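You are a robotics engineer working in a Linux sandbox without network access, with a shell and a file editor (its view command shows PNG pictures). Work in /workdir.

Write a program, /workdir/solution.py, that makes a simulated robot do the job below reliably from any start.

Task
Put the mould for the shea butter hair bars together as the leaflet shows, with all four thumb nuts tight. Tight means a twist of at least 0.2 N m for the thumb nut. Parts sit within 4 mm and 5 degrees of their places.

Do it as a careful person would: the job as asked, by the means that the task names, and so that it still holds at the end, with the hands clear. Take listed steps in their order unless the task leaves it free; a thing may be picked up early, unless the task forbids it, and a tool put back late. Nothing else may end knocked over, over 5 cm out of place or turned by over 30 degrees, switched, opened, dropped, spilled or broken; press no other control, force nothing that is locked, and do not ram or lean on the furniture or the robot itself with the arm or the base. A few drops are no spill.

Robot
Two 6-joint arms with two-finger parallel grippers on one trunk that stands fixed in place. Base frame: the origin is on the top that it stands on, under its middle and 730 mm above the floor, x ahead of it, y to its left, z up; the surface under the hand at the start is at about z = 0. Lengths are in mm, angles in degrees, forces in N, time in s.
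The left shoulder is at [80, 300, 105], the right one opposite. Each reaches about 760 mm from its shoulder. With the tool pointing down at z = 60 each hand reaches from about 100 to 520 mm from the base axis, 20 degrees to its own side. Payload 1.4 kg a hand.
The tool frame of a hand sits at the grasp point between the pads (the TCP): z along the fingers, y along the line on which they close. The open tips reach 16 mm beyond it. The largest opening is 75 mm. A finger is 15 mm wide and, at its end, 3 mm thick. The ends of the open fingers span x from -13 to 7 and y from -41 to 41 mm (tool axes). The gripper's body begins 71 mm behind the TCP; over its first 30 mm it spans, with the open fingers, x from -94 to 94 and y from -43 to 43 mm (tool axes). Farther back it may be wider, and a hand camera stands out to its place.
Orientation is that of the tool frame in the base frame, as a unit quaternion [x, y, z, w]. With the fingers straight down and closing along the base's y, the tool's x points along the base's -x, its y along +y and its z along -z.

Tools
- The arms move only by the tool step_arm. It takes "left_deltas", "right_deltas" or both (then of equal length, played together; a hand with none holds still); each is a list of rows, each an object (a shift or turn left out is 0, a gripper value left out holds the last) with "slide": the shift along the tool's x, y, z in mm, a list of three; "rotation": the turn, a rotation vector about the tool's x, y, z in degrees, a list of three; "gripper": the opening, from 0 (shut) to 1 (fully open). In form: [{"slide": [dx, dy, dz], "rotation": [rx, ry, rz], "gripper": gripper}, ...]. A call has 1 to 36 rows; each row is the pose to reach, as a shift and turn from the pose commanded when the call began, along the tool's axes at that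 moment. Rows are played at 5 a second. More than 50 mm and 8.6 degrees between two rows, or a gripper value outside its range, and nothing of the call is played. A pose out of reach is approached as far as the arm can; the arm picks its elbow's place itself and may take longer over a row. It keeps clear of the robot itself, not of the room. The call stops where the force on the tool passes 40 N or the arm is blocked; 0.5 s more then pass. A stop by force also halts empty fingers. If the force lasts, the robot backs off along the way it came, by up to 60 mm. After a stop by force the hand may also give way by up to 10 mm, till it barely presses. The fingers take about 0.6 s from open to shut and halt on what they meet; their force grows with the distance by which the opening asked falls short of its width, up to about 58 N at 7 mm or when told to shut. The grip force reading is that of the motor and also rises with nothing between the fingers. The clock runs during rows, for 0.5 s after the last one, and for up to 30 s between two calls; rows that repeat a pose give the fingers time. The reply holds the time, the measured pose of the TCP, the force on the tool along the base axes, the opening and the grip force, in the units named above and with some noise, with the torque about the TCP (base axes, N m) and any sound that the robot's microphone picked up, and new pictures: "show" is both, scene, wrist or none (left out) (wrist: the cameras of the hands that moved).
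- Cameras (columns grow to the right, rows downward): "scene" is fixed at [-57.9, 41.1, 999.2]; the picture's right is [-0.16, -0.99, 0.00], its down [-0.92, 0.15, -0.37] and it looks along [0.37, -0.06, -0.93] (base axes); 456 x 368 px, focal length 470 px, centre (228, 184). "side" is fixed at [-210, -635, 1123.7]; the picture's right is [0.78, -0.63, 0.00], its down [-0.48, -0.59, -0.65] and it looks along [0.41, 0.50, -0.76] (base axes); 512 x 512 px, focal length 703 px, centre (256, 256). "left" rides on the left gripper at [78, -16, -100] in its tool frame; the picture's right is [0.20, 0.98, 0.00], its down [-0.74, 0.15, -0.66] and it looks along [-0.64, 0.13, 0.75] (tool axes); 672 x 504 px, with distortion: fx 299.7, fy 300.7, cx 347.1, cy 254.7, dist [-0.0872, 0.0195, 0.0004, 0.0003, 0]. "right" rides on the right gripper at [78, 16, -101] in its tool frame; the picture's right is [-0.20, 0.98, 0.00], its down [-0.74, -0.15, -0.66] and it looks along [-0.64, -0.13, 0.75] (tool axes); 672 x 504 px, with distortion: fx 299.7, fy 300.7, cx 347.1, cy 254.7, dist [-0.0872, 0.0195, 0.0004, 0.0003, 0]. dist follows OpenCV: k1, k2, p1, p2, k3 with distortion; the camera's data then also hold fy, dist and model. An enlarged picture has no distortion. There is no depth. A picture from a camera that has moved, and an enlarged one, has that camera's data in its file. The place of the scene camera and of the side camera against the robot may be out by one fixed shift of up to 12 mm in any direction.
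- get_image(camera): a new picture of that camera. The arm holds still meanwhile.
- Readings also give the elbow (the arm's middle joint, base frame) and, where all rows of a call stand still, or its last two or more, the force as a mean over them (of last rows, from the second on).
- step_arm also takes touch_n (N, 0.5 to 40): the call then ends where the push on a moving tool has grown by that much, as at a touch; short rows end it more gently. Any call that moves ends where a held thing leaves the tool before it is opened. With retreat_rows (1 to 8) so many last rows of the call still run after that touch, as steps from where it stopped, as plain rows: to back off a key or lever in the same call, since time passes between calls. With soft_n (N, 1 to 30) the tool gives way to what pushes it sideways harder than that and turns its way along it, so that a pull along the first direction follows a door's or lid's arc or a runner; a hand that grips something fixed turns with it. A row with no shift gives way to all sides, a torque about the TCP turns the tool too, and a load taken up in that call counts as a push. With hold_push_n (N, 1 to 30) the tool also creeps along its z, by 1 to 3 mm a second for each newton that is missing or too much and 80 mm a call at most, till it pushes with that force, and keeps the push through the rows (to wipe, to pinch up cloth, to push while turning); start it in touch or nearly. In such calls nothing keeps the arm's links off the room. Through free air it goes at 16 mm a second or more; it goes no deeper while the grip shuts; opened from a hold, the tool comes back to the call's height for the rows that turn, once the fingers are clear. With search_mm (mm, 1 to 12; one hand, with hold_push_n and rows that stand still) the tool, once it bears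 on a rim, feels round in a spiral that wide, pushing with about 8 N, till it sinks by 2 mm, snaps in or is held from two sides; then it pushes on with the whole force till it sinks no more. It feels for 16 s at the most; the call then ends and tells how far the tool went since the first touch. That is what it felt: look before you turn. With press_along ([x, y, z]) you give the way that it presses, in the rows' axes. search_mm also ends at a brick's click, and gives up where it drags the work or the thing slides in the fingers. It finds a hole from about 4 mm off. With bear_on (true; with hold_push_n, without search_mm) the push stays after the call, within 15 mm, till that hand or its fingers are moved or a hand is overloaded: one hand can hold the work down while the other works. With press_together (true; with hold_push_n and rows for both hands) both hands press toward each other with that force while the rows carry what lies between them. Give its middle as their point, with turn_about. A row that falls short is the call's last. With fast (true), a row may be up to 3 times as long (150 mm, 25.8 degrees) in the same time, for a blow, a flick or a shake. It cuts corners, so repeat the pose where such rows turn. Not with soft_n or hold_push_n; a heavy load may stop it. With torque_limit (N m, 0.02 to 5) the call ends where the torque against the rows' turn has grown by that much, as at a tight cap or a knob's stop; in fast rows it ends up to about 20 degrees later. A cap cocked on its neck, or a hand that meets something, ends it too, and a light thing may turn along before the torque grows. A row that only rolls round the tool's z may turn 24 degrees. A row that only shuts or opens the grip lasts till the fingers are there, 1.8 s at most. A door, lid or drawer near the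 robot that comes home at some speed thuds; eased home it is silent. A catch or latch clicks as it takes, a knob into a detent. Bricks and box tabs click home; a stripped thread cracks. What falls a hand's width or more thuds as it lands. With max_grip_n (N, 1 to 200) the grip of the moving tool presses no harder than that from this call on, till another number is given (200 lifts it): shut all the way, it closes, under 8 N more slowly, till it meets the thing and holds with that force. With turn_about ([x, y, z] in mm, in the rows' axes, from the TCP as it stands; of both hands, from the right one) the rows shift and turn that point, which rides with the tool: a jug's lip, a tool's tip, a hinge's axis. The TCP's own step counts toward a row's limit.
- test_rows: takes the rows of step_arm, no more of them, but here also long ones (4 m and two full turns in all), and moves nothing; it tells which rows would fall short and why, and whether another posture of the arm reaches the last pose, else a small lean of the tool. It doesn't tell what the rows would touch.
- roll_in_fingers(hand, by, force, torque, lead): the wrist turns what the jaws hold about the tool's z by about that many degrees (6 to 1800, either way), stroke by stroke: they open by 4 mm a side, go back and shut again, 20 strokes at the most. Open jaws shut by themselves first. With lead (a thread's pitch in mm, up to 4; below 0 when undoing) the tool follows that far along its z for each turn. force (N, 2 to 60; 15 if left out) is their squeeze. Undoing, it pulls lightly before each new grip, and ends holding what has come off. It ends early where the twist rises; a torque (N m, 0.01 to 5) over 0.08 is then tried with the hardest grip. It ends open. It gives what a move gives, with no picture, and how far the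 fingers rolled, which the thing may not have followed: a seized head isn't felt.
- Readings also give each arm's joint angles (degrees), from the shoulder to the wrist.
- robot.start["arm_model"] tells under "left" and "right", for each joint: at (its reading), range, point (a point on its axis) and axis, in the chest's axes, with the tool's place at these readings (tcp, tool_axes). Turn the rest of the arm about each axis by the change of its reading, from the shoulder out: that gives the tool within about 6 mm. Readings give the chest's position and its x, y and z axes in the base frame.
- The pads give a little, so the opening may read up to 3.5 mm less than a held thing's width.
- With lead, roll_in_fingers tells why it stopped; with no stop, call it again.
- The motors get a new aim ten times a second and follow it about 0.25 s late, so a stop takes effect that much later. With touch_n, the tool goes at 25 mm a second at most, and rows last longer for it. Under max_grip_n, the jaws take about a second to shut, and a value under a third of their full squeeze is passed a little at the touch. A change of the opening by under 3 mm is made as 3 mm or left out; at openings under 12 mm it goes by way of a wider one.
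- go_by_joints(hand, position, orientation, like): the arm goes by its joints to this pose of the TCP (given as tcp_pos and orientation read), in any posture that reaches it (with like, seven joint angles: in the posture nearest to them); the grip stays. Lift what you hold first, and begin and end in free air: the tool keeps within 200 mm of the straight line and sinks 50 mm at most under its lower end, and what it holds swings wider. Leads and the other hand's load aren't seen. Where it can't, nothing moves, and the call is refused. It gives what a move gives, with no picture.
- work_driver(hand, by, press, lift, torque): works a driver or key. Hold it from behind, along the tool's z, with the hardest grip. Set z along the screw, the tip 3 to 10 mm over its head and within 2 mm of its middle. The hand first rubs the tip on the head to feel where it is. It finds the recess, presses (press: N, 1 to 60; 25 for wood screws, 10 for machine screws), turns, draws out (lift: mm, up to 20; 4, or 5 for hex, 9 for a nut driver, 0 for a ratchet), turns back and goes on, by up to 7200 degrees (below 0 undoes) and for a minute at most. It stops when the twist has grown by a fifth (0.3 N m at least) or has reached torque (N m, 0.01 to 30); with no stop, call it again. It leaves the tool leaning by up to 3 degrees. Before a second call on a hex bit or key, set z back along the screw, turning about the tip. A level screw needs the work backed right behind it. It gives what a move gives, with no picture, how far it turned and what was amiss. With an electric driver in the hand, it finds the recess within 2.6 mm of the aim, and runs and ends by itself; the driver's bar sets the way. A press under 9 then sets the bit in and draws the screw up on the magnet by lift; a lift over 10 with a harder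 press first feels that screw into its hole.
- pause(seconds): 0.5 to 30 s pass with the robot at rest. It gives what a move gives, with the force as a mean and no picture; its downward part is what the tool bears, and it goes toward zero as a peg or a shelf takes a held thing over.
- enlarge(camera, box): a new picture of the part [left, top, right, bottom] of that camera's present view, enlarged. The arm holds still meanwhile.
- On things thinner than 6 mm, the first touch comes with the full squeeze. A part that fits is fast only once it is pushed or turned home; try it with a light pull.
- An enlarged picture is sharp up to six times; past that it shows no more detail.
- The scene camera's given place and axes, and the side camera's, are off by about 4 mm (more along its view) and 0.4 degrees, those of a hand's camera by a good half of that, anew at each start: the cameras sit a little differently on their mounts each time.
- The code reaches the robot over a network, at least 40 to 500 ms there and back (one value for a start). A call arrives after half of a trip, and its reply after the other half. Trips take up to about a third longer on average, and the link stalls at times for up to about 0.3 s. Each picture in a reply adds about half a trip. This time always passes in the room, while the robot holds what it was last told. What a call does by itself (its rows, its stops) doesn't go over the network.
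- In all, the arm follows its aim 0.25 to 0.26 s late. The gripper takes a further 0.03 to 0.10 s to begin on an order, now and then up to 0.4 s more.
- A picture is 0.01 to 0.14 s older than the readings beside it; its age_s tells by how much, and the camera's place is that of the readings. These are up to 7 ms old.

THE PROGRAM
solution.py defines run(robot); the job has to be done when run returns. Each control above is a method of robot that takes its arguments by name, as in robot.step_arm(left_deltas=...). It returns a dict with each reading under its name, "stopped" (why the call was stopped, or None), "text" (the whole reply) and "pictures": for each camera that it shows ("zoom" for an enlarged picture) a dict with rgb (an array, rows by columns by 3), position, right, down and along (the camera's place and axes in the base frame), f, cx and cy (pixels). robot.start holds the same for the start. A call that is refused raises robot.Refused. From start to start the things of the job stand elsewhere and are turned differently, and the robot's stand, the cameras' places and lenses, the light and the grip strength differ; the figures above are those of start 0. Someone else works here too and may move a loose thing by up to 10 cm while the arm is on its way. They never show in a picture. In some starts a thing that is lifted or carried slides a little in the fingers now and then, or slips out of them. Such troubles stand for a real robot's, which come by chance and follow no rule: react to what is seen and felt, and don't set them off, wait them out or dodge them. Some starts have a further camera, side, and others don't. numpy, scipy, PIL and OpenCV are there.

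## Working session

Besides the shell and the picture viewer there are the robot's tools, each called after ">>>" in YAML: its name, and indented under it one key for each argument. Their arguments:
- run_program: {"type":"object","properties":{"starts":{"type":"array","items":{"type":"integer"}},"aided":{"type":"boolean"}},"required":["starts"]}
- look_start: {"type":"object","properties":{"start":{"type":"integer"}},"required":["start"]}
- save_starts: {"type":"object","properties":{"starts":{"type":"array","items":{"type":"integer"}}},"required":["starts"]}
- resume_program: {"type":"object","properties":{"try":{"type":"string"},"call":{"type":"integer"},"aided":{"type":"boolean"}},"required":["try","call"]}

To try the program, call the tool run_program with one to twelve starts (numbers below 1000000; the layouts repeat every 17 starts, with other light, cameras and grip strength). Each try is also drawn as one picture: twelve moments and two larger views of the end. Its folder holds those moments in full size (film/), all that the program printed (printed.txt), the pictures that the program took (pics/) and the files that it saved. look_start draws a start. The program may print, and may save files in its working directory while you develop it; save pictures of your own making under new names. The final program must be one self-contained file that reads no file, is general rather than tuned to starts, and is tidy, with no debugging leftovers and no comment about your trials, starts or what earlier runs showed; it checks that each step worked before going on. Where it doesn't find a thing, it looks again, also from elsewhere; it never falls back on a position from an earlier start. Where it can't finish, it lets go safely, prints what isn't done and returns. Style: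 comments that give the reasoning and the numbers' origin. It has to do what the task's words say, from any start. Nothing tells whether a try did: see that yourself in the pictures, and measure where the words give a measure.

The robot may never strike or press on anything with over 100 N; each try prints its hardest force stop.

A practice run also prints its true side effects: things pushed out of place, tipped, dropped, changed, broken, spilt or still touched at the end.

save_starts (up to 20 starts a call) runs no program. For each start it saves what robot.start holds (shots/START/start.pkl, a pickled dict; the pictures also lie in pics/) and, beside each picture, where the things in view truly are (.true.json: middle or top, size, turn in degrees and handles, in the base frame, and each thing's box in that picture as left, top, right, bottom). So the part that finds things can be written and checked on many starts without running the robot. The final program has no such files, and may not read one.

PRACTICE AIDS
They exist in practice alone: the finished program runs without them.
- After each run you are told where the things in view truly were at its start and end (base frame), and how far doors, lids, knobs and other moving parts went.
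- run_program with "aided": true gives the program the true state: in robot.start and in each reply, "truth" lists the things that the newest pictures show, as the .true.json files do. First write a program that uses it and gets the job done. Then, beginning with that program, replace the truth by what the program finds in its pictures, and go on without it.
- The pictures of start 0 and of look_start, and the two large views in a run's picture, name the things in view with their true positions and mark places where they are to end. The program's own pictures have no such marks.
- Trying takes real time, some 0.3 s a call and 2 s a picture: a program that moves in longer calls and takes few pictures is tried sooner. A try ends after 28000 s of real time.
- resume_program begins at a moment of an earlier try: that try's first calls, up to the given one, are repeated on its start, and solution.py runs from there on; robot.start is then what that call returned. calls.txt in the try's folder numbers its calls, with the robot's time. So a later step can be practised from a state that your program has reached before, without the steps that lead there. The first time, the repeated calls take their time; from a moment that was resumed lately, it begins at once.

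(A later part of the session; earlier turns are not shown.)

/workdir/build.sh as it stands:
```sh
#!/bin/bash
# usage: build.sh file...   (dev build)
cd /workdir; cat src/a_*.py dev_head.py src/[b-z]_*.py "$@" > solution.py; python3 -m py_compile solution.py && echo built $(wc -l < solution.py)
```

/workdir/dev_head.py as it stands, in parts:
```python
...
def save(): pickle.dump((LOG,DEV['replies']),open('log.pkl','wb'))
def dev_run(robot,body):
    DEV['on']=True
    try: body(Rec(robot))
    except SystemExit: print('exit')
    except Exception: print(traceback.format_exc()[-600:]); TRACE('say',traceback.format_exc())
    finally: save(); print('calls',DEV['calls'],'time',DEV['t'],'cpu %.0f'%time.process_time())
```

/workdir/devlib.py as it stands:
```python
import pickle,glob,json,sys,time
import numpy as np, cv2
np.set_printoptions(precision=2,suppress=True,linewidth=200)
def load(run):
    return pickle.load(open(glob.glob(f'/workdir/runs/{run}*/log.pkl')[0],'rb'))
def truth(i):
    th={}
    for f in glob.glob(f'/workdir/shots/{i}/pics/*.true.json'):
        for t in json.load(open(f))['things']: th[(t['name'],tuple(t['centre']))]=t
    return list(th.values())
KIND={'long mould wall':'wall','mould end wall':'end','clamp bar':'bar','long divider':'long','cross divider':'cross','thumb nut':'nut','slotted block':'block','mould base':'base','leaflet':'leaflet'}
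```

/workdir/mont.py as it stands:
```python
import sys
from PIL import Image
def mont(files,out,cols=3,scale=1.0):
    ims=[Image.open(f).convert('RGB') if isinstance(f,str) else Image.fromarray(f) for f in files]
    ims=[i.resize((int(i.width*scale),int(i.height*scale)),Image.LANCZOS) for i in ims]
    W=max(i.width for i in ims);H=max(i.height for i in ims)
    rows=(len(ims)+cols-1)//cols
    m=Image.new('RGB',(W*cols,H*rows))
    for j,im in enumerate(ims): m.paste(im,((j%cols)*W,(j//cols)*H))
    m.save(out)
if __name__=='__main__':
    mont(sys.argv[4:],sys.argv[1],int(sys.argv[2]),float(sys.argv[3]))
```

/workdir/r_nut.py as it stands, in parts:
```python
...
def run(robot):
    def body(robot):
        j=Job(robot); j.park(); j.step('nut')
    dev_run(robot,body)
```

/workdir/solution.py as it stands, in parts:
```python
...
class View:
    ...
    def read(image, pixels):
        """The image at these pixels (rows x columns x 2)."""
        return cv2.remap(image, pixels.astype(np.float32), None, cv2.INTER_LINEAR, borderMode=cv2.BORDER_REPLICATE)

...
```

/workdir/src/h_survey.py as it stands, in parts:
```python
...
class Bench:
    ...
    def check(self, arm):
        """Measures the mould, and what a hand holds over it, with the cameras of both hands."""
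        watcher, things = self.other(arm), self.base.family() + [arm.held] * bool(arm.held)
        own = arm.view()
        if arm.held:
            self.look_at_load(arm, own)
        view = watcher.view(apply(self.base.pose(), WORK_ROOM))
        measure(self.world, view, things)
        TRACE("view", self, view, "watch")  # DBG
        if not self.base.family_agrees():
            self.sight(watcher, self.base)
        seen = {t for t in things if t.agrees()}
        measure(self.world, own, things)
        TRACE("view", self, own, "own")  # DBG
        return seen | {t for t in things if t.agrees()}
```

```bash
cd /workdir; cut -c1-260 runs/013_start5/log.txt | tail -n +8; head -40 /tmp/top.txt | tail -20
```

```text
  20   64.6   view left ba50/93/100 wa59/90/89 ba1/100/100 nu86/98/98
  20   64.6 at grasp [-1.1  0.5 -0.8] [-0.   0.  -0.1]
  25   77.4 in hand 0.6 mm 3.0 deg, match 0.98
  26   77.4   view watch ba301/94/96 nu28/94/100
  26   77.4   view own ba151/92/100 nu53/97/100
  26   77.4 line up [ 3.7  0.9 -0. ] [-2.  -6.3  0.2] height 27.8 worst 3.80 leeway 18.9
  28   80.6 in hand 1.9 mm 0.6 deg, match 1.00
  29   80.6   view watch ba304/94/96 nu19/93/94
  29   80.6   view own ba152/93/100 nu53/100/100
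  29   80.6 line up [ 0.9 -0.1 -0. ] [-0.1 -0.3 -0.2] height 6.2 worst 0.94 leeway 19.0
  31   84.5 in hand 2.4 mm 0.9 deg, match 1.00
  32   84.5   view watch ba304/94/96 nu18/100/96
  32   84.5   view own ba152/91/100 nu53/100/100
  32   84.5 line up [ 0.4 -0.9 -0. ] [-0.8  0.2 -0.2] height 6.4 worst 1.01 leeway 19.3
  34   88.4 in hand 1.9 mm 1.0 deg, match 1.00
  35   88.4   view watch ba304/94/96 nu17/100/97
  35   88.4   view own ba153/92/100 nu53/97/100
  35   88.4 line up [-0.1 -1.4 -0. ] [-1.2  0.5 -0.3] height 6.2 worst 1.38 leeway 19.4
  37   92.3 in hand 2.3 mm 1.3 deg, match 1.00
  38   92.3   view watch ba304/93/96 nu19/100/97
  38   92.3   view own ba152/81/100 nu53/100/100
  38   92.3 line up [ 0.8 -1.9 -0. ] [-1.2 -0.  -0.2] height 6.4 worst 2.06 leeway 19.4
  40   96.2 in hand 1.6 mm 1.2 deg, match 1.00
  41   96.2   view watch ba304/93/96 nu17/100/99
  41   96.2   view own ba153/89/100 nu53/100/100
  41   96.2 line up [ 0.2 -1.  -0. ] [-1.1  0.3  0.5] height 6.4 worst 1.05 leeway 19.5
  43  100.3 in hand 2.0 mm 1.0 deg, match 0.98
  44  100.3   view watch ba304/95/96 nu18/100/99
  44  100.3   view own ba154/86/100 nu53/97/100
  44  100.3 line up [-0.4 -0.7 -0. ] [-1.2  0.5  0.5] height 6.6 worst 0.80 leeway 19.6
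  46  104.1 in hand 2.2 mm 3.0 deg, match 1.00
  47  104.1   view watch ba300/92/96 nu18/100/87
  47  104.1   view own ba146/91/100 nu53/100/100
  47  104.1 dipped -1.4 [-0.9  0.3  6.3]
  48  104.1 before [ 44.8   2.6 106.7  69.1  91.7  96. ] [ 44.9   3.6 106.5  69.2  92.1  96. ] [241.7  65.  103.1] [-2.0, 1.9, -0.8]
  49  165.3 roll_in_fingers -> fingers rolled: 222.0 | strokes: 4
  49  165.3 after roll {'by': 360, 'force': 15, 'torque': 0.35, 'lead': 1.0} [  61.7    1.4  114.5   65.6   91.9 -116.7] tcp [235.4  69.   76.6] w 74.9 F [-0.4, 1.2, 1.5] [0.07, 0.04, 0.07]
  52  165.3   view watch ba281/93/96 nu13/100/89
  52  165.3   view own ba97/99/100 nu86/99/94
  52  165.3 nut at [97.5 55.1 77.1] [ -0.5  -0.2 -40. ]
  53  241.5 roll_in_fingers -> fingers rolled: 3.0 | strokes: 3
  53  241.5 after roll {'by': 720, 'force': 15, 'torque': 0.35, 'lead': 1.0} [  61.9    1.1  119.9   60.    91.3 -116.5] tcp [230.3  72.1  54.4] w 74.9 F [1.8, -2.7, 1.1] [0.03, 0.05, 0.07]
  56  241.5   view watch ba285/93/96 nu23/100/84
  56  241.5   view own ba100/97/100 nu95/99/62
  56  241.5 nut at [97.6 54.9 77.1] [ -0.9  -0.1 -40. ] base [292.8 -18.4   6.9] 90.63643178143616
  57  262.2 roll_in_fingers -> fingers rolled: 0.0 | strokes: 0 | stopped: the grip shut on nothing
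  57  262.2 after roll {'by': 1800, 'force': 15, 'torque': 0.35, 'lead': 1.0} [  62.7    1.8  120.2   61.1   89.9 -116.5] tcp [220.4  73.9  48.8] w 0.0 F [-0.7, -0.9, 0.9] [0.04, 0.01, -0.01]
  60  262.2   view watch ba300/91/96 nu40/100/77
  60  262.2   view own ba89/96/100 nu12/100/100
  60  262.2 nut at [97.5 54.9 77.1] [ -0.8  -0.  -40. ] base [293.6 -17.9   6.9] 90.0976353753378
  61  265.7 roll_in_fingers -> fingers rolled: 0.0 | strokes: 0 | stopped: the jaws are shut, and hold nothing
  61  265.7 after roll {'by': 1800, 'force': 15, 'torque': 0.35, 'lead': 1.0} [  62.7    1.8  120.2   61.1   89.9 -116.5] tcp [220.4  74.   48.6] w 0.0 F [-0.4, -0.3, 1.3] [0.03, -0.01, -0.03]
  64  265.7   view watch ba305/92/96 nu40/100/73
  64  265.7   view own ba89/99/100 nu14/100/100
  64  265.7 nut at [97.3 55.  77.2] [ -0.7   0.  -40. ] base [293.6 -18.    6.9] 90.08946489611219
top - 10:35:56 up  2:09,  0 users,  load average: 0.21, 0.24, 0.20
Tasks: 86 total, 1 running, 85 sleep, 0 d-sleep, 0 stopped, 0 zombie
%Cpu(s):  3.9 us,  1.3 sy,  0.0 ni, 93.2 id,  0.1 wa,  0.0 hi,  0.0 si,  1.4 st 
MiB Mem :   3984.7 total,   3417.5 free,    463.0 used,    324.8 buff/cache     
MiB Swap:      0.0 total,      0.0 free,      0.0 used.   3521.7 avail Mem 

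  PID USER      PR  NI    VIRT    RES    SHR S  %CPU  %MEM     TIME+ COMMAND
 3497 agent     20   0  415272 106248  49272 S   4.0   2.6   0:00.81 python3.13
 3501 agent     20   0  415256 106276  49312 S   3.9   2.6   0:00.78 python3.13
--
top - 10:36:16 up  2:10,  0 users,  load average: 0.21, 0.24, 0.20
Tasks: 86 total, 1 running, 85 sleep, 0 d-sleep, 0 stopped, 0 zombie
%Cpu(s):  0.7 us,  0.5 sy,  0.0 ni, 97.7 id,  0.0 wa,  0.0 hi,  0.0 si,  1.0 st 
MiB Mem :   3984.7 total,   3433.5 free,    461.8 used,    310.1 buff/cache     
MiB Swap:      0.0 total,      0.0 free,      0.0 used.   3523.0 avail Mem 

  PID USER      PR  NI    VIRT    RES    SHR S  %CPU  %MEM     TIME+ COMMAND
  444 root      20   0   20844  15128   5552 S   0.6   0.4   0:39.19 python3.13
 2036 root      20   0       0      0      0 I   0.6   0.0   0:19.09 kdamond.0
--
```

```bash
cd /workdir && cut -c1-260 runs/013_start1/log.txt | tail -n +8
```

```text
  19   62.4 at grasp [0.2 0.1 0.4] [0.1 0.2 0.1]
  24   77.5 in hand 1.4 mm 2.9 deg, match 0.94
  25   77.5   view watch ba356/59/100 nu24/83/89
  25   77.5   view own ba144/76/100 nu53/93/98
  25   77.5 line up [ 8.7 -1.5 -0. ] [-1.7 -6.5 -0.1] height 20.8 worst 8.85 leeway 17.9
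  27   81.2 in hand 1.5 mm 0.6 deg, match 0.98
  28   81.2   view watch ba353/62/100 nu24/79/88
  28   81.2   view own ba147/86/100 nu53/98/99
  28   81.2 line up [ 2.1  1.2 -0. ] [ 0.3 -0.2 -0.1] height 7.1 worst 2.42 leeway 17.9
  30   85.2 in hand 1.3 mm 0.5 deg, match 1.00
  31   85.2   view watch ba353/61/100 nu24/80/88
  31   85.2   view own ba145/93/98 nu53/100/98
  31   85.2 line up [ 2.   0.6 -0. ] [ 0.  -0.  -0.1] height 7.4 worst 2.10 leeway 17.8
  33   89.4 in hand 2.0 mm 0.9 deg, match 1.00
  34   89.4   view watch ba353/59/100 nu23/71/87
  34   89.4   view own ba144/90/100 nu53/100/97
  34   89.4 line up [ 2.4 -0.7 -0. ] [-0.2 -0.1 -0.4] height 7.7 worst 2.44 leeway 17.8
  36   93.3 in hand 1.4 mm 0.5 deg, match 0.97
  37   93.3   view watch ba353/57/100 nu24/77/87
  37   93.3   view own ba145/90/100 nu53/99/89
  37   93.3 line up [ 1.7  0.  -0. ] [ 0.2  0.1 -0.7] height 7.6 worst 1.75 leeway 17.8
  39   97.3 in hand 2.2 mm 1.2 deg, match 0.97
  40   97.3   view watch ba353/57/100 nu20/100/64
  40   97.3   view own ba146/93/100 nu51/100/90
  40   97.3 line up [ 1.7 -1.5 -0. ] [-1.  -0.1 -0.6] height 10.4 worst 2.28 leeway 17.9
  42  101.4 in hand 0.2 mm 0.1 deg, match 0.96
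  43  101.4   view watch ba353/55/100 nu20/100/58
  43  101.4   view own ba151/94/100 nu51/96/64
  43  101.4 line up [ 2.7  0.7 -0. ] [-0.1 -0.1 -0.6] height 10.3 worst 2.82 leeway 17.7
  45  105.4 in hand 0.1 mm 0.3 deg, match 0.97
  46  105.4   view watch ba353/52/100 nu20/100/48
  46  105.4   view own ba150/93/100 nu51/97/96
  48  109.6 in hand 0.2 mm 0.3 deg, match 0.91
  49  109.6   view watch ba352/86/100 nu21/100/74
  49  109.6   view own ba142/89/99 nu51/90/76
  49  109.6 dipped -2.1 [ 0.7 -2.9  5.9]
  50  109.6 before [ 11.7   4.  105.9  70.9  88.4 -97.8] [ 11.8   4.7 105.9  70.7  88.4 -97.8] [353.9 278.7  99.9] [-1.9, 0.2, 1.8]
  51  128.3 roll_in_fingers -> fingers rolled: 0.0 | strokes: 0 | stopped: the grip shut on nothing
  51  128.3 after roll {'by': 360, 'force': 15, 'torque': 0.35, 'lead': 1.0} [  11.4    2.9  107.6   70.9   88.4 -111.7] tcp [355.5 277.5  97.2] w 0.0 F [0.7, -0.5, 1.4] [0.03, 0.05, -0.01]
  54  128.3   view watch ba350/79/100 nu20/13/0
  54  128.3   view own ba122/95/100 nu36/0/0
  54  128.3 nut at [ 97.3 -55.2  78. ] [  0.   0. 160.]
  55  132.0 roll_in_fingers -> fingers rolled: 0.0 | strokes: 0 | stopped: the jaws are shut, and hold nothing
  55  132.0 after roll {'by': 720, 'force': 15, 'torque': 0.35, 'lead': 1.0} [  11.4    2.9  107.7   70.9   88.4 -111.7] tcp [355.4 277.6  97.1] w 0.0 F [0.1, 0.0, 0.5] [0.0, 0.04, 0.01]
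  58  132.0   view watch ba350/83/100 nu20/16/0
  58  132.0   view own ba122/95/100 nu35/0/100
  58  132.0 nut at [ 97.3 -55.2  78. ] [  0.   0. 160.] base [297.9 184.    6.6] 90.93544119881281
  59  135.8 roll_in_fingers -> fingers rolled: 0.0 | strokes: 0 | stopped: the jaws are shut, and hold nothing
  59  135.8 after roll {'by': 1800, 'force': 15, 'torque': 0.35, 'lead': 1.0} [  11.4    2.9  107.7   70.9   88.4 -111.7] tcp [355.3 277.6  96.9] w 0.0 F [1.0, 0.2, 0.7] [0.02, 0.04, 0.05]
  62  135.8   view watch ba350/82/100 nu16/27/2
  62  135.8   view own ba121/93/100 nu36/0/0
  62  135.8 nut at [ 97.3 -55.2  78. ] [  0.   0. 160.] base [297.8 183.9   6.6] 90.92796122294833
  63  139.4 roll_in_fingers -> fingers rolled: 0.0 | strokes: 0 | stopped: the jaws are shut, and hold nothing
  63  139.4 after roll {'by': 1800, 'force': 15, 'torque': 0.35, 'lead': 1.0} [  11.4    2.9  107.7   70.9   88.4 -111.7] tcp [355.2 277.6  96.8] w 0.0 F [1.0, -0.3, 1.1] [0.02, 0.04, -0.01]
  66  139.4   view watch ba350/83/100 nu14/25/0
  66  139.4   view own ba121/93/100 nu35/0/100
  66  139.4 nut at [ 97.3 -55.2  78. ] [  0.   0. 160.] base [297.9 183.5   6.6] 90.9136470730208
```

```bash
cd /workdir && ls runs/013_start5/z* runs/013_start1/z*; python3 mont.py v/a.png 3 0.8 runs/013_start5/z0048.png runs/013_start5/z0050.png runs/013_start5/z0054.png runs/013_start5/o0047w.jpg runs/013_start5/o0047.jpg runs/013_start5/o0052.jpg; python3 mont.py v/b.png 3 0.8 runs/013_start1/z0050.png runs/013_start1/o0028w.jpg runs/013_start1/o0046w.jpg runs/013_start1/o0028.jpg runs/013_start1/o0046.jpg runs/013_start1/o0049.jpg
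```

```text
runs/013_start1/z0050.png
runs/013_start1/z0052.png
runs/013_start1/z0056.png
runs/013_start1/z0060.png
runs/013_start1/z0064.png
runs/013_start5/z0048.png
runs/013_start5/z0050.png
runs/013_start5/z0054.png
runs/013_start5/z0058.png
runs/013_start5/z0062.png
```

View /workdir/v/a.png

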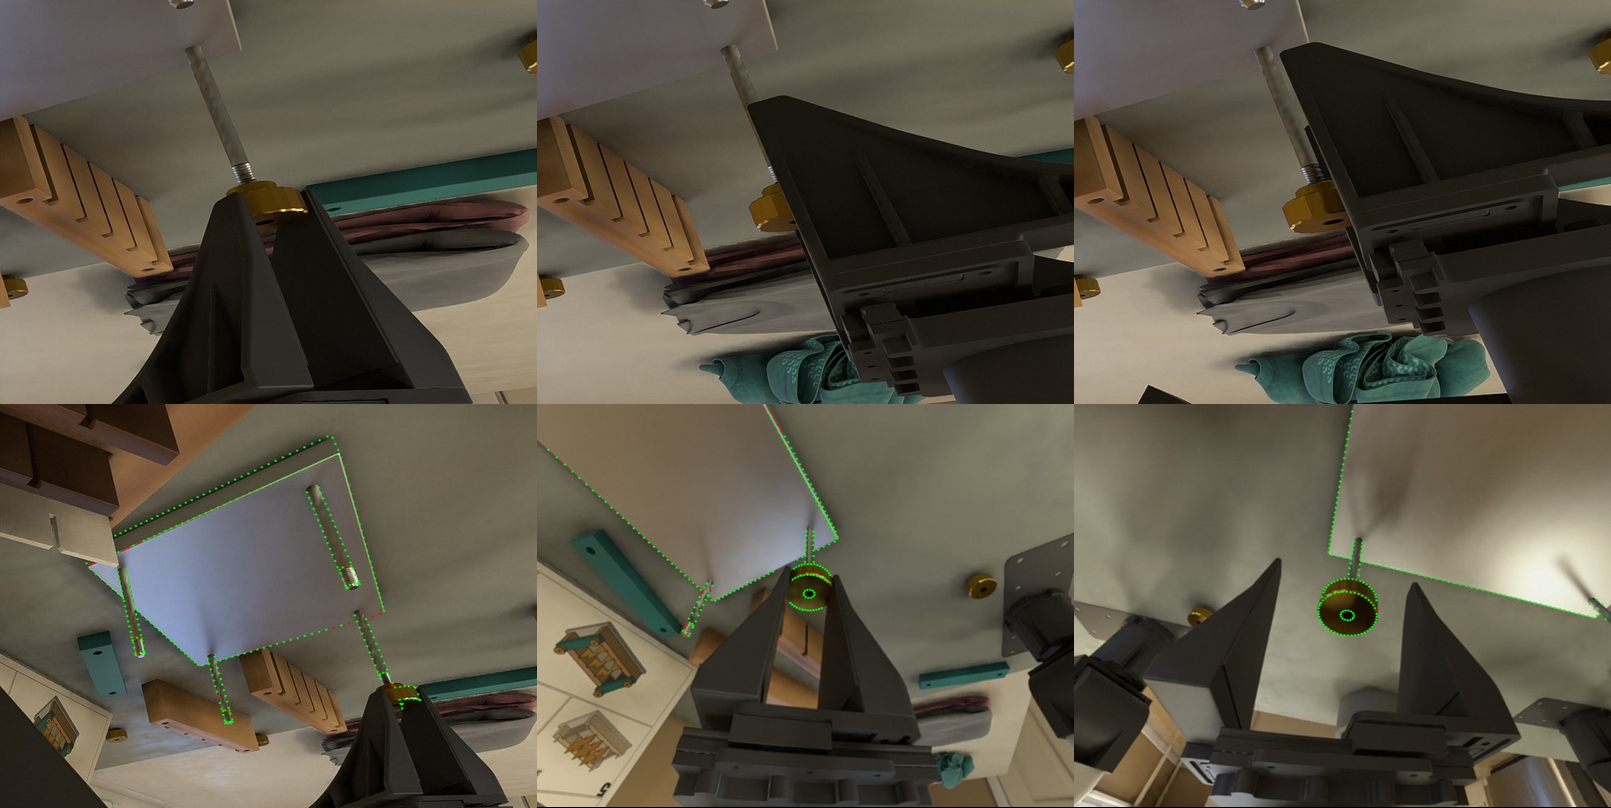

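View /workdir/v/b.png

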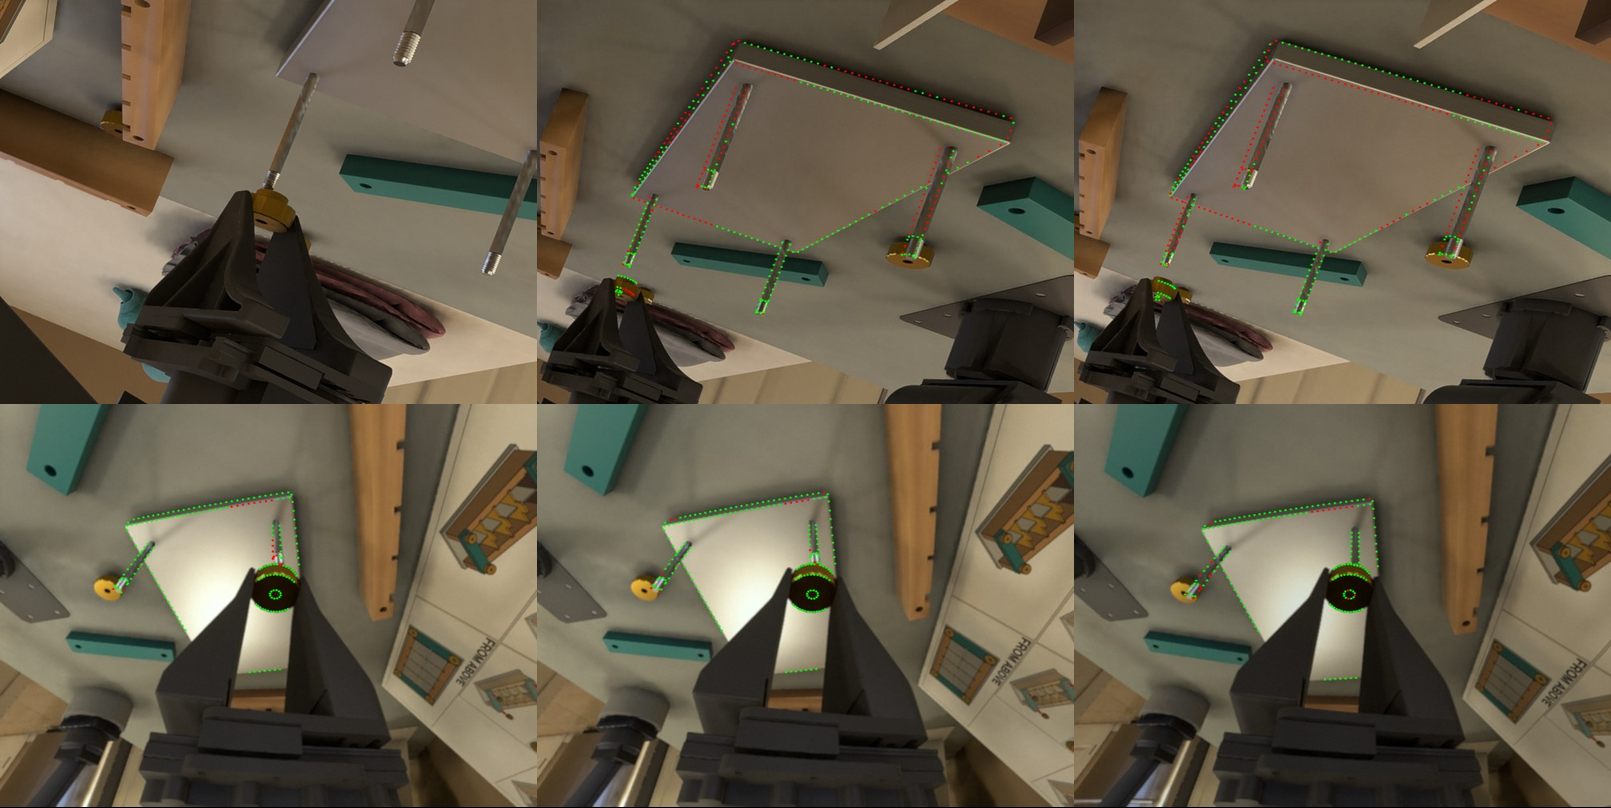

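```bash
cd /workdir && ls runs/013_start1/pics | head -30 | tr '\n' ' '; cat runs/013_start1/pics/$(ls runs/013_start1/pics | grep zoom.json | tail -1); head -22 runs/013_start1/calls.txt | cut -c1-150; head -9 runs/013_start1/log.txt | cut -c1-250
```

```text
000_left.json 000_left.png 000_right.json 000_right.png 000_scene.json 000_scene.png 000_side.json 000_side.png 010_zoom.json 010_zoom.png 011_zoom.json 011_zoom.png 012_zoom.json 012_zoom.png 013_zoom.json 013_zoom.png 017_right.json 017_right.png 020_left.json 020_left.png 022_left.json 022_left.png 025_left.json 025_left.png 032_left.json 032_left.png 033_zoom.json 033_zoom.png 035_left.json 035_left.png {"position": [431.8, -312.1, 261.2], "right": [-0.8887, 0.1616, -0.4292], "down": [-0.4069, 0.1537, 0.9004], "along": [0.2116, 0.9748, -0.0708], "f": 860.6, "cx": -230.7, "cy": 403.4, "age_s": 0.035}1 0.9 s go_by_joints
2 8.8 s step_arm
3 9.7 s go_by_joints
4 17.6 s step_arm
5 20.8 s step_arm
6 23.9 s step_arm
7 24.1 s enlarge
8 24.4 s enlarge
9 24.6 s enlarge
10 24.9 s enlarge
11 45.2 s step_arm
12 49.5 s step_arm
13 49.7 s get_image
14 54.3 s step_arm
15 54.5 s get_image
16 59.0 s step_arm
17 59.2 s get_image
18 62.4 s step_arm
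19 62.5 s get_image
20 64.5 s step_arm
21 67.6 s step_arm
22 70.7 s step_arm
  10   23.9   view find le216/97/76 bl136/66/98 ba166/92/100 cr19/100/100 cr21/100/100 cr21/100/100 en29/96/98 en29/99/98 lo41/100/99 wa96/100/96 wa101/97/98 ba51/100/100 ba40/99/99 nu32/100/99 nu31/95/100 nu31/100/100 nu31/100/99
  10   23.9 plan nut left cost 0.4 spot 0 margin 6 grasp [-0.1 -0.5 19. ] [ 0.  0. -1.]
  13   49.5   view right bl39/100/100 ba107/77/100 en6/100/100 en13/99/100 lo27/89/100 wa22/87/84 wa36/96/99 ba22/99/99 ba29/100/94 nu12/95/66 nu6/80/41 nu13/100/85 nu12/80/66
  15   54.3   view left wa10/99/94 nu44/100/98 nu50/89/99
  17   59.0   view left nu30/100/27 nu78/98/100
  17   59.0 near [2.2 1.2 1.6] [-0.2  0.1  0.3]
  19   62.4   view left nu10/99/100 nu81/100/99
  19   62.4 at grasp [0.2 0.1 0.4] [0.1 0.2 0.1]
  24   77.5 in hand 1.4 mm 2.9 deg, match 0.94
```

```bash
cd /workdir && cat > replay.py <<'E'
# offline replay of a recorded try with the current solution.py: python3 replay.py RUNDIR [last call]
from devlib import *
import os,re
from PIL import Image
class Diverged(BaseException): pass
class Fake:
    class Refused(Exception): pass
    def __init__(s,d,last=10**9):
        s.d=os.path.abspath(d); s.last=last; s.i=0
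        s.replies=pickle.load(open(d+'/log.pkl','rb'))[1]
        n=int(d.rstrip('/').split('start')[1].split('_')[0]); 
        s.start=pickle.load(open(f'/workdir/shots/{n}/start.pkl','rb')) if os.path.exists(f'/workdir/shots/{n}/start.pkl') else None
        if os.path.exists(d+'/start.pkl'): s.start=pickle.load(open(d+'/start.pkl','rb')); s.start['pictures']={os.path.basename(f)[4:-5]:s.pic(f) for f in glob.glob(s.d+'/pics/000_*.json') if 'true' not in f}
        s.pics=sorted([f for f in glob.glob(s.d+'/pics/*.json') if not os.path.basename(f).startswith('000') and 'true' not in f],key=lambda f:int(os.path.basename(f).split('_')[0]))
    def pic(s,f):
        p=json.load(open(f)); p['rgb']=np.array(Image.open(f[:-5]+'.png').convert('RGB')); return p
    def __getattr__(s,name):
        def call(**k):
            if s.i>=min(len(s.replies),s.last) or s.replies[s.i][0]!=name: raise Diverged(s.i,name)
            r=dict(s.replies[s.i][2])
            if name in('get_image','enlarge'):
                f=s.pics[sum(x[0] in('get_image','enlarge') for x in s.replies[:s.i])]; r['pictures']={os.path.basename(f).split('_')[1][:-5]:s.pic(f)}
            s.i+=1; return r
        return call
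if __name__=='__main__':
    F=Fake(sys.argv[1],int(sys.argv[2]) if len(sys.argv)>2 else 10**9)
    exec(open('solution.py').read())
    os.makedirs('/tmp/rp',exist_ok=True); os.system('rm -f /tmp/rp/*'); os.chdir('/tmp/rp')
    try: run(F)
    except Diverged as e: print('diverged',e)
E
sed -i "s/^    DEV\['on'\]=True$/    DEV['on']=True; pickle.dump({k:v for k,v in robot.start.items() if k!='pictures'},open('start.pkl','wb'))/" dev_head.py; ./build.sh r_nut.py; python3 replay.py runs/013_start1 30; cut -c1-200 /tmp/rp/log.txt; python3 -c "
from PIL import Image
im=Image.open('/tmp/rp/o0013.jpg').crop((372,0,672,260)).resize((1050,910),Image.LANCZOS); im.save('v/a.png')"
```

```text
built 1932
calls 30 time 85.2 cpu 21
diverged (30, 'enlarge')
  10   23.9   view find le216/97/76 bl136/66/98 ba166/92/100 cr19/100/100 cr21/100/100 cr21/100/100 en29/96/98 en29/99/98 lo41/100/99 wa96/100/96 wa101/97/98 ba51/100/100 ba40/99/99 nu32/100/99 nu31/9
  10   23.9 plan nut left cost 0.4 spot 0 margin 6 grasp [-0.1 -0.5 19. ] [ 0.  0. -1.]
  13   49.5   view right bl39/100/100 ba107/77/100 en6/100/100 en13/99/100 lo27/89/100 wa22/87/84 wa36/96/99 ba22/99/99 ba29/100/94 nu12/95/66 nu6/80/41 nu13/100/85 nu12/80/66
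  15   54.3   view left wa10/99/94 nu44/100/98 nu50/89/99
  17   59.0   view left nu30/100/27 nu78/98/100
  17   59.0 near [2.2 1.2 1.6] [-0.2  0.1  0.3]
  19   62.4   view left nu10/99/100 nu81/100/99
  19   62.4 at grasp [0.2 0.1 0.4] [0.1 0.2 0.1]
  24   77.5 in hand 1.4 mm 2.9 deg, match 0.94
  25   77.5   view watch ba356/59/100 nu24/83/89
  25   77.5   view own ba144/76/100 nu53/93/98
  25   77.5 line up [ 8.7 -1.5 -0. ] [-1.7 -6.5 -0.1] height 20.8 worst 8.85 leeway 17.9
  27   81.2 in hand 1.5 mm 0.6 deg, match 0.98
  28   81.2   view watch ba353/62/100 nu24/79/88
  28   81.2   view own ba147/86/100 nu53/98/99
  28   81.2 line up [ 2.1  1.2 -0. ] [ 0.3 -0.2 -0.1] height 7.1 worst 2.42 leeway 17.9
  30   85.2 in hand 1.3 mm 0.5 deg, match 1.00
```

View /workdir/v/a.png

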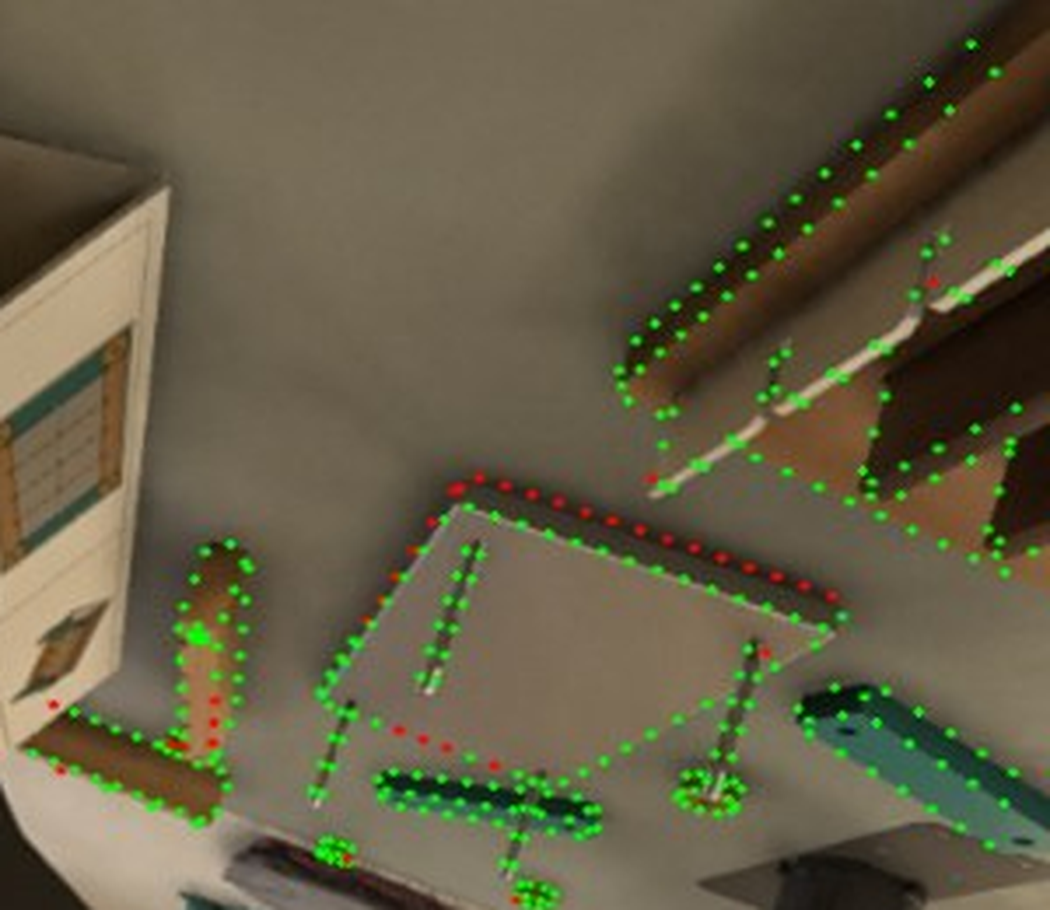

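```bash
cd /workdir && python3 - <<'E'
from devlib import *
R=pickle.load(open('runs/013_start1/log.pkl','rb'))[1]
for i in (11,12,13,15,19,24,27,40,48,60): print(i+1,R[i][0],R[i][2].get('right_tcp_pos'),R[i][2].get('right_joint angles'))
print(R[50][2]['text'][:900])
E
sed -i 's/^        view = watcher.view(apply(self.base.pose(), WORK_ROOM))$/        view = watcher.view(apply(self.base.pose(), WORK_ROOM))\n        watcher.tool.loosen([2, 2, 2, 0.4, 0.4, 0.4])/' src/h_survey.py;  ./build.sh r_nut.py; python3 replay.py runs/013_start1 52; cut -c1-200 /tmp/rp/log.txt | tail -n +9; python3 mont.py v/a.png 2 1 /tmp/rp/o0025w.jpg /tmp/rp/o0028w.jpg
```

```text
12 step_arm [458.7, -186.6, 242.4] [7.6, 1.8, 0.0, 87.3, 53.4, 55.0, -82.0]
13 get_image None None
14 step_arm [458.9, -186.5, 242.9] [7.6, 1.8, 0.0, 87.2, 53.4, 55.0, -82.0]
16 step_arm [459.4, -186.6, 243.6] [7.6, 1.8, 0.0, 87.1, 53.4, 55.0, -82.0]
20 step_arm [459.5, -186.5, 244.1] [7.6, 1.8, 0.0, 87.1, 53.4, 55.1, -82.0]
25 enlarge None None
28 enlarge None None
41 step_arm [460.1, -186.5, 246.4] [7.6, 1.8, 0.0, 86.7, 53.4, 55.1, -81.9]
49 enlarge None None
61 get_image None None
time_s: 128.3
left_tcp_pos: [355.5, 277.5, 97.2]
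left_orientation: [0.879, 0.476, -0.019, 0.002]
left_contact_force: [0.7, -0.5, 1.4]
left_mean force: [0.8, -0.32, 0.88]
left_moment: [0.03, 0.05, -0.01]
left_width: 0.0
left_finger_force: 34.2
left_joint angles: [11.4, 3.0, 0.0, 107.6, 70.8, 88.4, -111.7]
left_elbow: [93.0, 292.9, 369.1]
right_tcp_pos: [460.6, -187.2, 247.1]
right_orientation: [0.704, -0.571, -0.038, -0.42]
right_contact_force: [-0.5, 0.5, 0.4]
right_mean force: [-0.63, 0.25, -0.67]
right_moment: [0.0, -0.01, 0.01]
right_width: 13.6
right_finger_force: 0.0
right_joint angles: [7.5, 1.8, 0.0, 86.6, 53.5, 55.1, -82.0]
right_elbow: [87.9, -296.1, 369.0]
chest position: [-0.0, -0.1, 104.9]
chest axes: [[1.0, 0.0, 0.0], [0.0, 1.0, 0.0], [0.0, 0.0, 1.0]]
fingers rolled: 0.0
strokes: 0
stopped: the grip shut on nothing
built 1933
calls 52 time 128.3 cpu 29
diverged (52, 'get_image')
  24   77.5 in hand 1.4 mm 2.9 deg, match 0.94
  25   77.5   view watch ba355/90/100 nu24/78/89
  25   77.5   view own ba144/77/100 nu52/94/98
  25   77.5 line up [ 8.9 -2.3 -0. ] [-2.1 -6.4 -0.3] height 21.7 worst 9.15 leeway 17.9
  27   81.2 in hand 0.9 mm 0.3 deg, match 0.98
  28   81.2   view watch ba355/91/100 nu22/79/87
  28   81.2   view own ba147/86/100 nu52/97/99
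  28   81.2 line up [ 2.   0.5 -0. ] [-0.1 -0.2 -0.3] height 7.8 worst 2.09 leeway 17.9
  30   85.2 in hand 0.7 mm 0.2 deg, match 1.00
  31   85.2   view watch ba355/91/100 nu23/78/88
  31   85.2   view own ba144/90/100 nu53/100/98
  31   85.2 line up [ 1.9 -0.4 -0. ] [-0.3 -0.1 -0.3] height 8.1 worst 1.95 leeway 17.8
  33   89.4 in hand 1.3 mm 0.6 deg, match 1.00
  34   89.4   view watch ba355/90/100 nu23/67/90
  34   89.4   view own ba144/87/100 nu53/100/97
  34   89.4 line up [ 2.4 -1.5 -0. ] [-0.6 -0.2 -0.5] height 8.6 worst 2.78 leeway 17.8
  36   93.3 in hand 0.8 mm 0.3 deg, match 1.00
  37   93.3   view watch ba353/88/100 nu24/81/87
  37   93.3   view own ba144/89/100 nu53/99/89
  37   93.3 line up [ 1.8 -0.9 -0. ] [-0.2  0.  -0.9] height 8.8 worst 1.99 leeway 17.8
  39   97.3 in hand 1.4 mm 0.9 deg, match 0.97
  40   97.3   view watch ba355/90/100 nu24/73/87
  40   97.3   view own ba146/91/100 nu53/97/90
  40   97.3 line up [ 1.9 -0.5 -0. ] [-0.2 -0.  -0.7] height 8.8 worst 1.95 leeway 17.8
  42  101.4 in hand 1.6 mm 0.8 deg, match 0.96
  43  101.4   view watch ba354/91/100 nu25/80/88
  43  101.4   view own ba152/90/100 nu53/97/64
  43  101.4 line up [ 2.8  1.8 -0. ] [ 0.5 -0.1 -0.6] height 8.5 worst 3.34 leeway 17.7
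  45  105.4 in hand 1.6 mm 0.8 deg, match 0.97
  46  105.4   view watch ba355/91/100 nu25/71/85
  46  105.4   view own ba150/91/100 nu53/97/96
  48  109.6 in hand 1.4 mm 0.7 deg, match 0.91
  49  109.6   view watch ba349/91/100 nu24/73/89
  49  109.6   view own ba143/89/99 nu53/90/75
  49  109.6 dipped -3.6 [ 1.7 -2.3  4.3]
  50  109.6 before [ 11.7   4.  105.9  70.9  88.4 -97.8] [ 11.8   4.3 105.9  70.7  88.2 -97.8] [353.9 278.7  99.9] [-1.9, 0.2, 1.8]
  51  128.3 roll_in_fingers -> fingers rolled: 0.0 | strokes: 0 | stopped: the grip shut on nothing
  51  128.3 after roll {'by': 360, 'force': 15, 'torque': 0.35, 'lead': 1.0} [  11.4    2.9  107.6   70.9   88.4 -111.7] tcp [355.5 277.5  97.2] w 0.0 F [0.7, -0.5, 1.4] [0.03, 0.05, -0.01]
```

View /workdir/v/a.png

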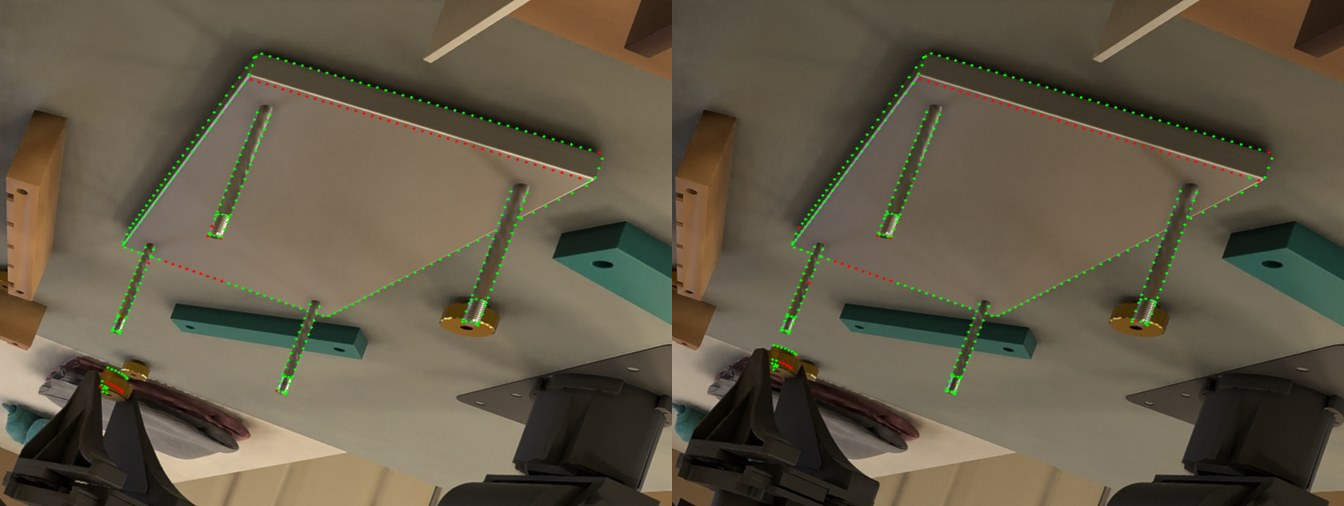

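```bash
cd /workdir && python3 -c "
from PIL import Image
import glob
a=Image.open('runs/013_start1/pics/036_zoom.png').crop((200,35,320,135)).resize((840,700),Image.BICUBIC)
b=Image.open('/tmp/rp/o0028w.jpg').crop((200,35,320,135)).resize((840,700),Image.BICUBIC)
m=Image.new('RGB',(1680,700)); m.paste(a,(0,0)); m.paste(b,(840,0)); m=m.point(lambda v:min(255,int(v*1.7))); m.save('v/a.png')"; sed -n 1,200p bundle.py | head -70
```

```text
from devlib import *
for f in ['src/a_geom.py','src/b_shapes.py','src/c_sight.py','src/d_world.py','dev_hand.py','dev_search0.py']: exec(open(f).read())
from mont import mont
from PIL import Image
T0=truth(0)+[dict(name='mould base',centre=[301,-20,40],yaw=-90,tilt=0,foot_top_z=[0,80])]
views=[]
for n in ['009','010','011','012','015','016','017','018','019']:
    p={k:np.array(v) if isinstance(v,list) else v for k,v in json.load(open(f'runs/002_start0/pics/{n}_zoom.json')).items()}
    p['rgb']=np.array(Image.open(f'runs/002_start0/pics/{n}_zoom.png').convert('RGB'))
    views.append((n,p,T0,None,int(n)>17))
for run,idx in(('005',[0,9,18,28,29,30,31,32,33,34,35,36]),('006',[0,1,2,13,14,15,17,18,24,25,26,28,29,37,38,39,41,42])):
    i=-1;R={}
    for x in load(run):
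        if 'pic' not in x: r=x['r']; continue
        i+=1
        if i in idx: views.append((run+':%d'%i,x['pic'],T0,(P(r,x['cam']),r[x['cam']+'_width']),True))
for i in range(17):
    st=pickle.load(open(f'shots/{i}/start.pkl','rb'))
    for h in('left','right'): views.append((f's{i}{h}',st['pictures'][h],truth(i),(P(st,h),75),True))
free=[k for k in DIMS if k not in 'base_l wall_l wall_h end_l long_l cross_l bar_l block_l stud_top cross_ch'.split()]
D=dict(DIMS); state={}
for it in range(3):
    SHAPES=make_shapes(D); PS=[make_shapes({**D,k:D[k]+1e-3}) for k in free]
    H=np.zeros((len(free),)*2); g=np.zeros(len(free)); ims=[]
    for n,p,T,hand,wrist in views:
        W=World(); add_truth(W,T,1.5 if n[:3]=='006' else .5)
        c=Frame(W,None,campose(p),[5,5,5,2.5,2.5,2.5] if wrist else [8,8,8,.4,.4,.4]); v=View(p,c)
        if hand: W.screens.append(Screen(c,inverse(hand[0])@campose(p),hand[1]))
        prior=W.doubt.copy()
        if n not in state: state[n]=search(W,v,W.things)
        if state[n] is None: continue
        orig=W.edge_points
        def spy(view,things):
            global EYES
            EYES=[apply(inverse(t.pose()),c.pose()[:3,3]) for t in things]; return orig(view,things)
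        W.edge_points=spy
        pts=fit(W,v,W.things,[5,3,2.5,2.5],state[n])
        if pts is None or len(pts.owner)<60 or pts.found.mean()<0.55: continue
        if it==2: ims.append((n,draw(v,pts,1)))
        J=pts.slopes(pts.across); K=np.zeros((len(J),len(free)))
        for ti,th in enumerate(W.things):
            m=pts.owner==ti
            if not m.any(): continue
            C=inverse(c.pose())@th.pose(); eye=EYES[ti]; p0=outline_points(th.shape,eye,v.focal[0])[0]
            for j,S in enumerate(PS):
                p1=outline_points(S[th.kind],eye,v.focal[0])[0]
                if p1.shape==p0.shape: K[m,j]=np.einsum('ni,nij,jk,nk->n',pts.across[m],pts.lens[m],C[:3,:3],(p1-p0)[pts.index[m]])/1e-3
        w=pts.weight[:,None]; A=np.linalg.solve(np.eye(len(prior))+prior@(J.T@(w*J)),prior)
        H+=K.T@(w*K)-K.T@(w*J)@A@J.T@(w*K); g+=K.T@(pts.weight*pts.miss)
    C=np.linalg.inv(H+np.eye(len(free))/1.0); d=C@g
    for k,x in zip(free,d): D[k]+=x
print(', '.join('%s %.1f>%.2f(%.2f)'%(k,DIMS[k],D[k],s) for k,s in zip(free,np.sqrt(np.diag(C)))))
pickle.dump((D,ims),open('v/bundle.pkl','wb')); print([n for n,_ in ims])
```

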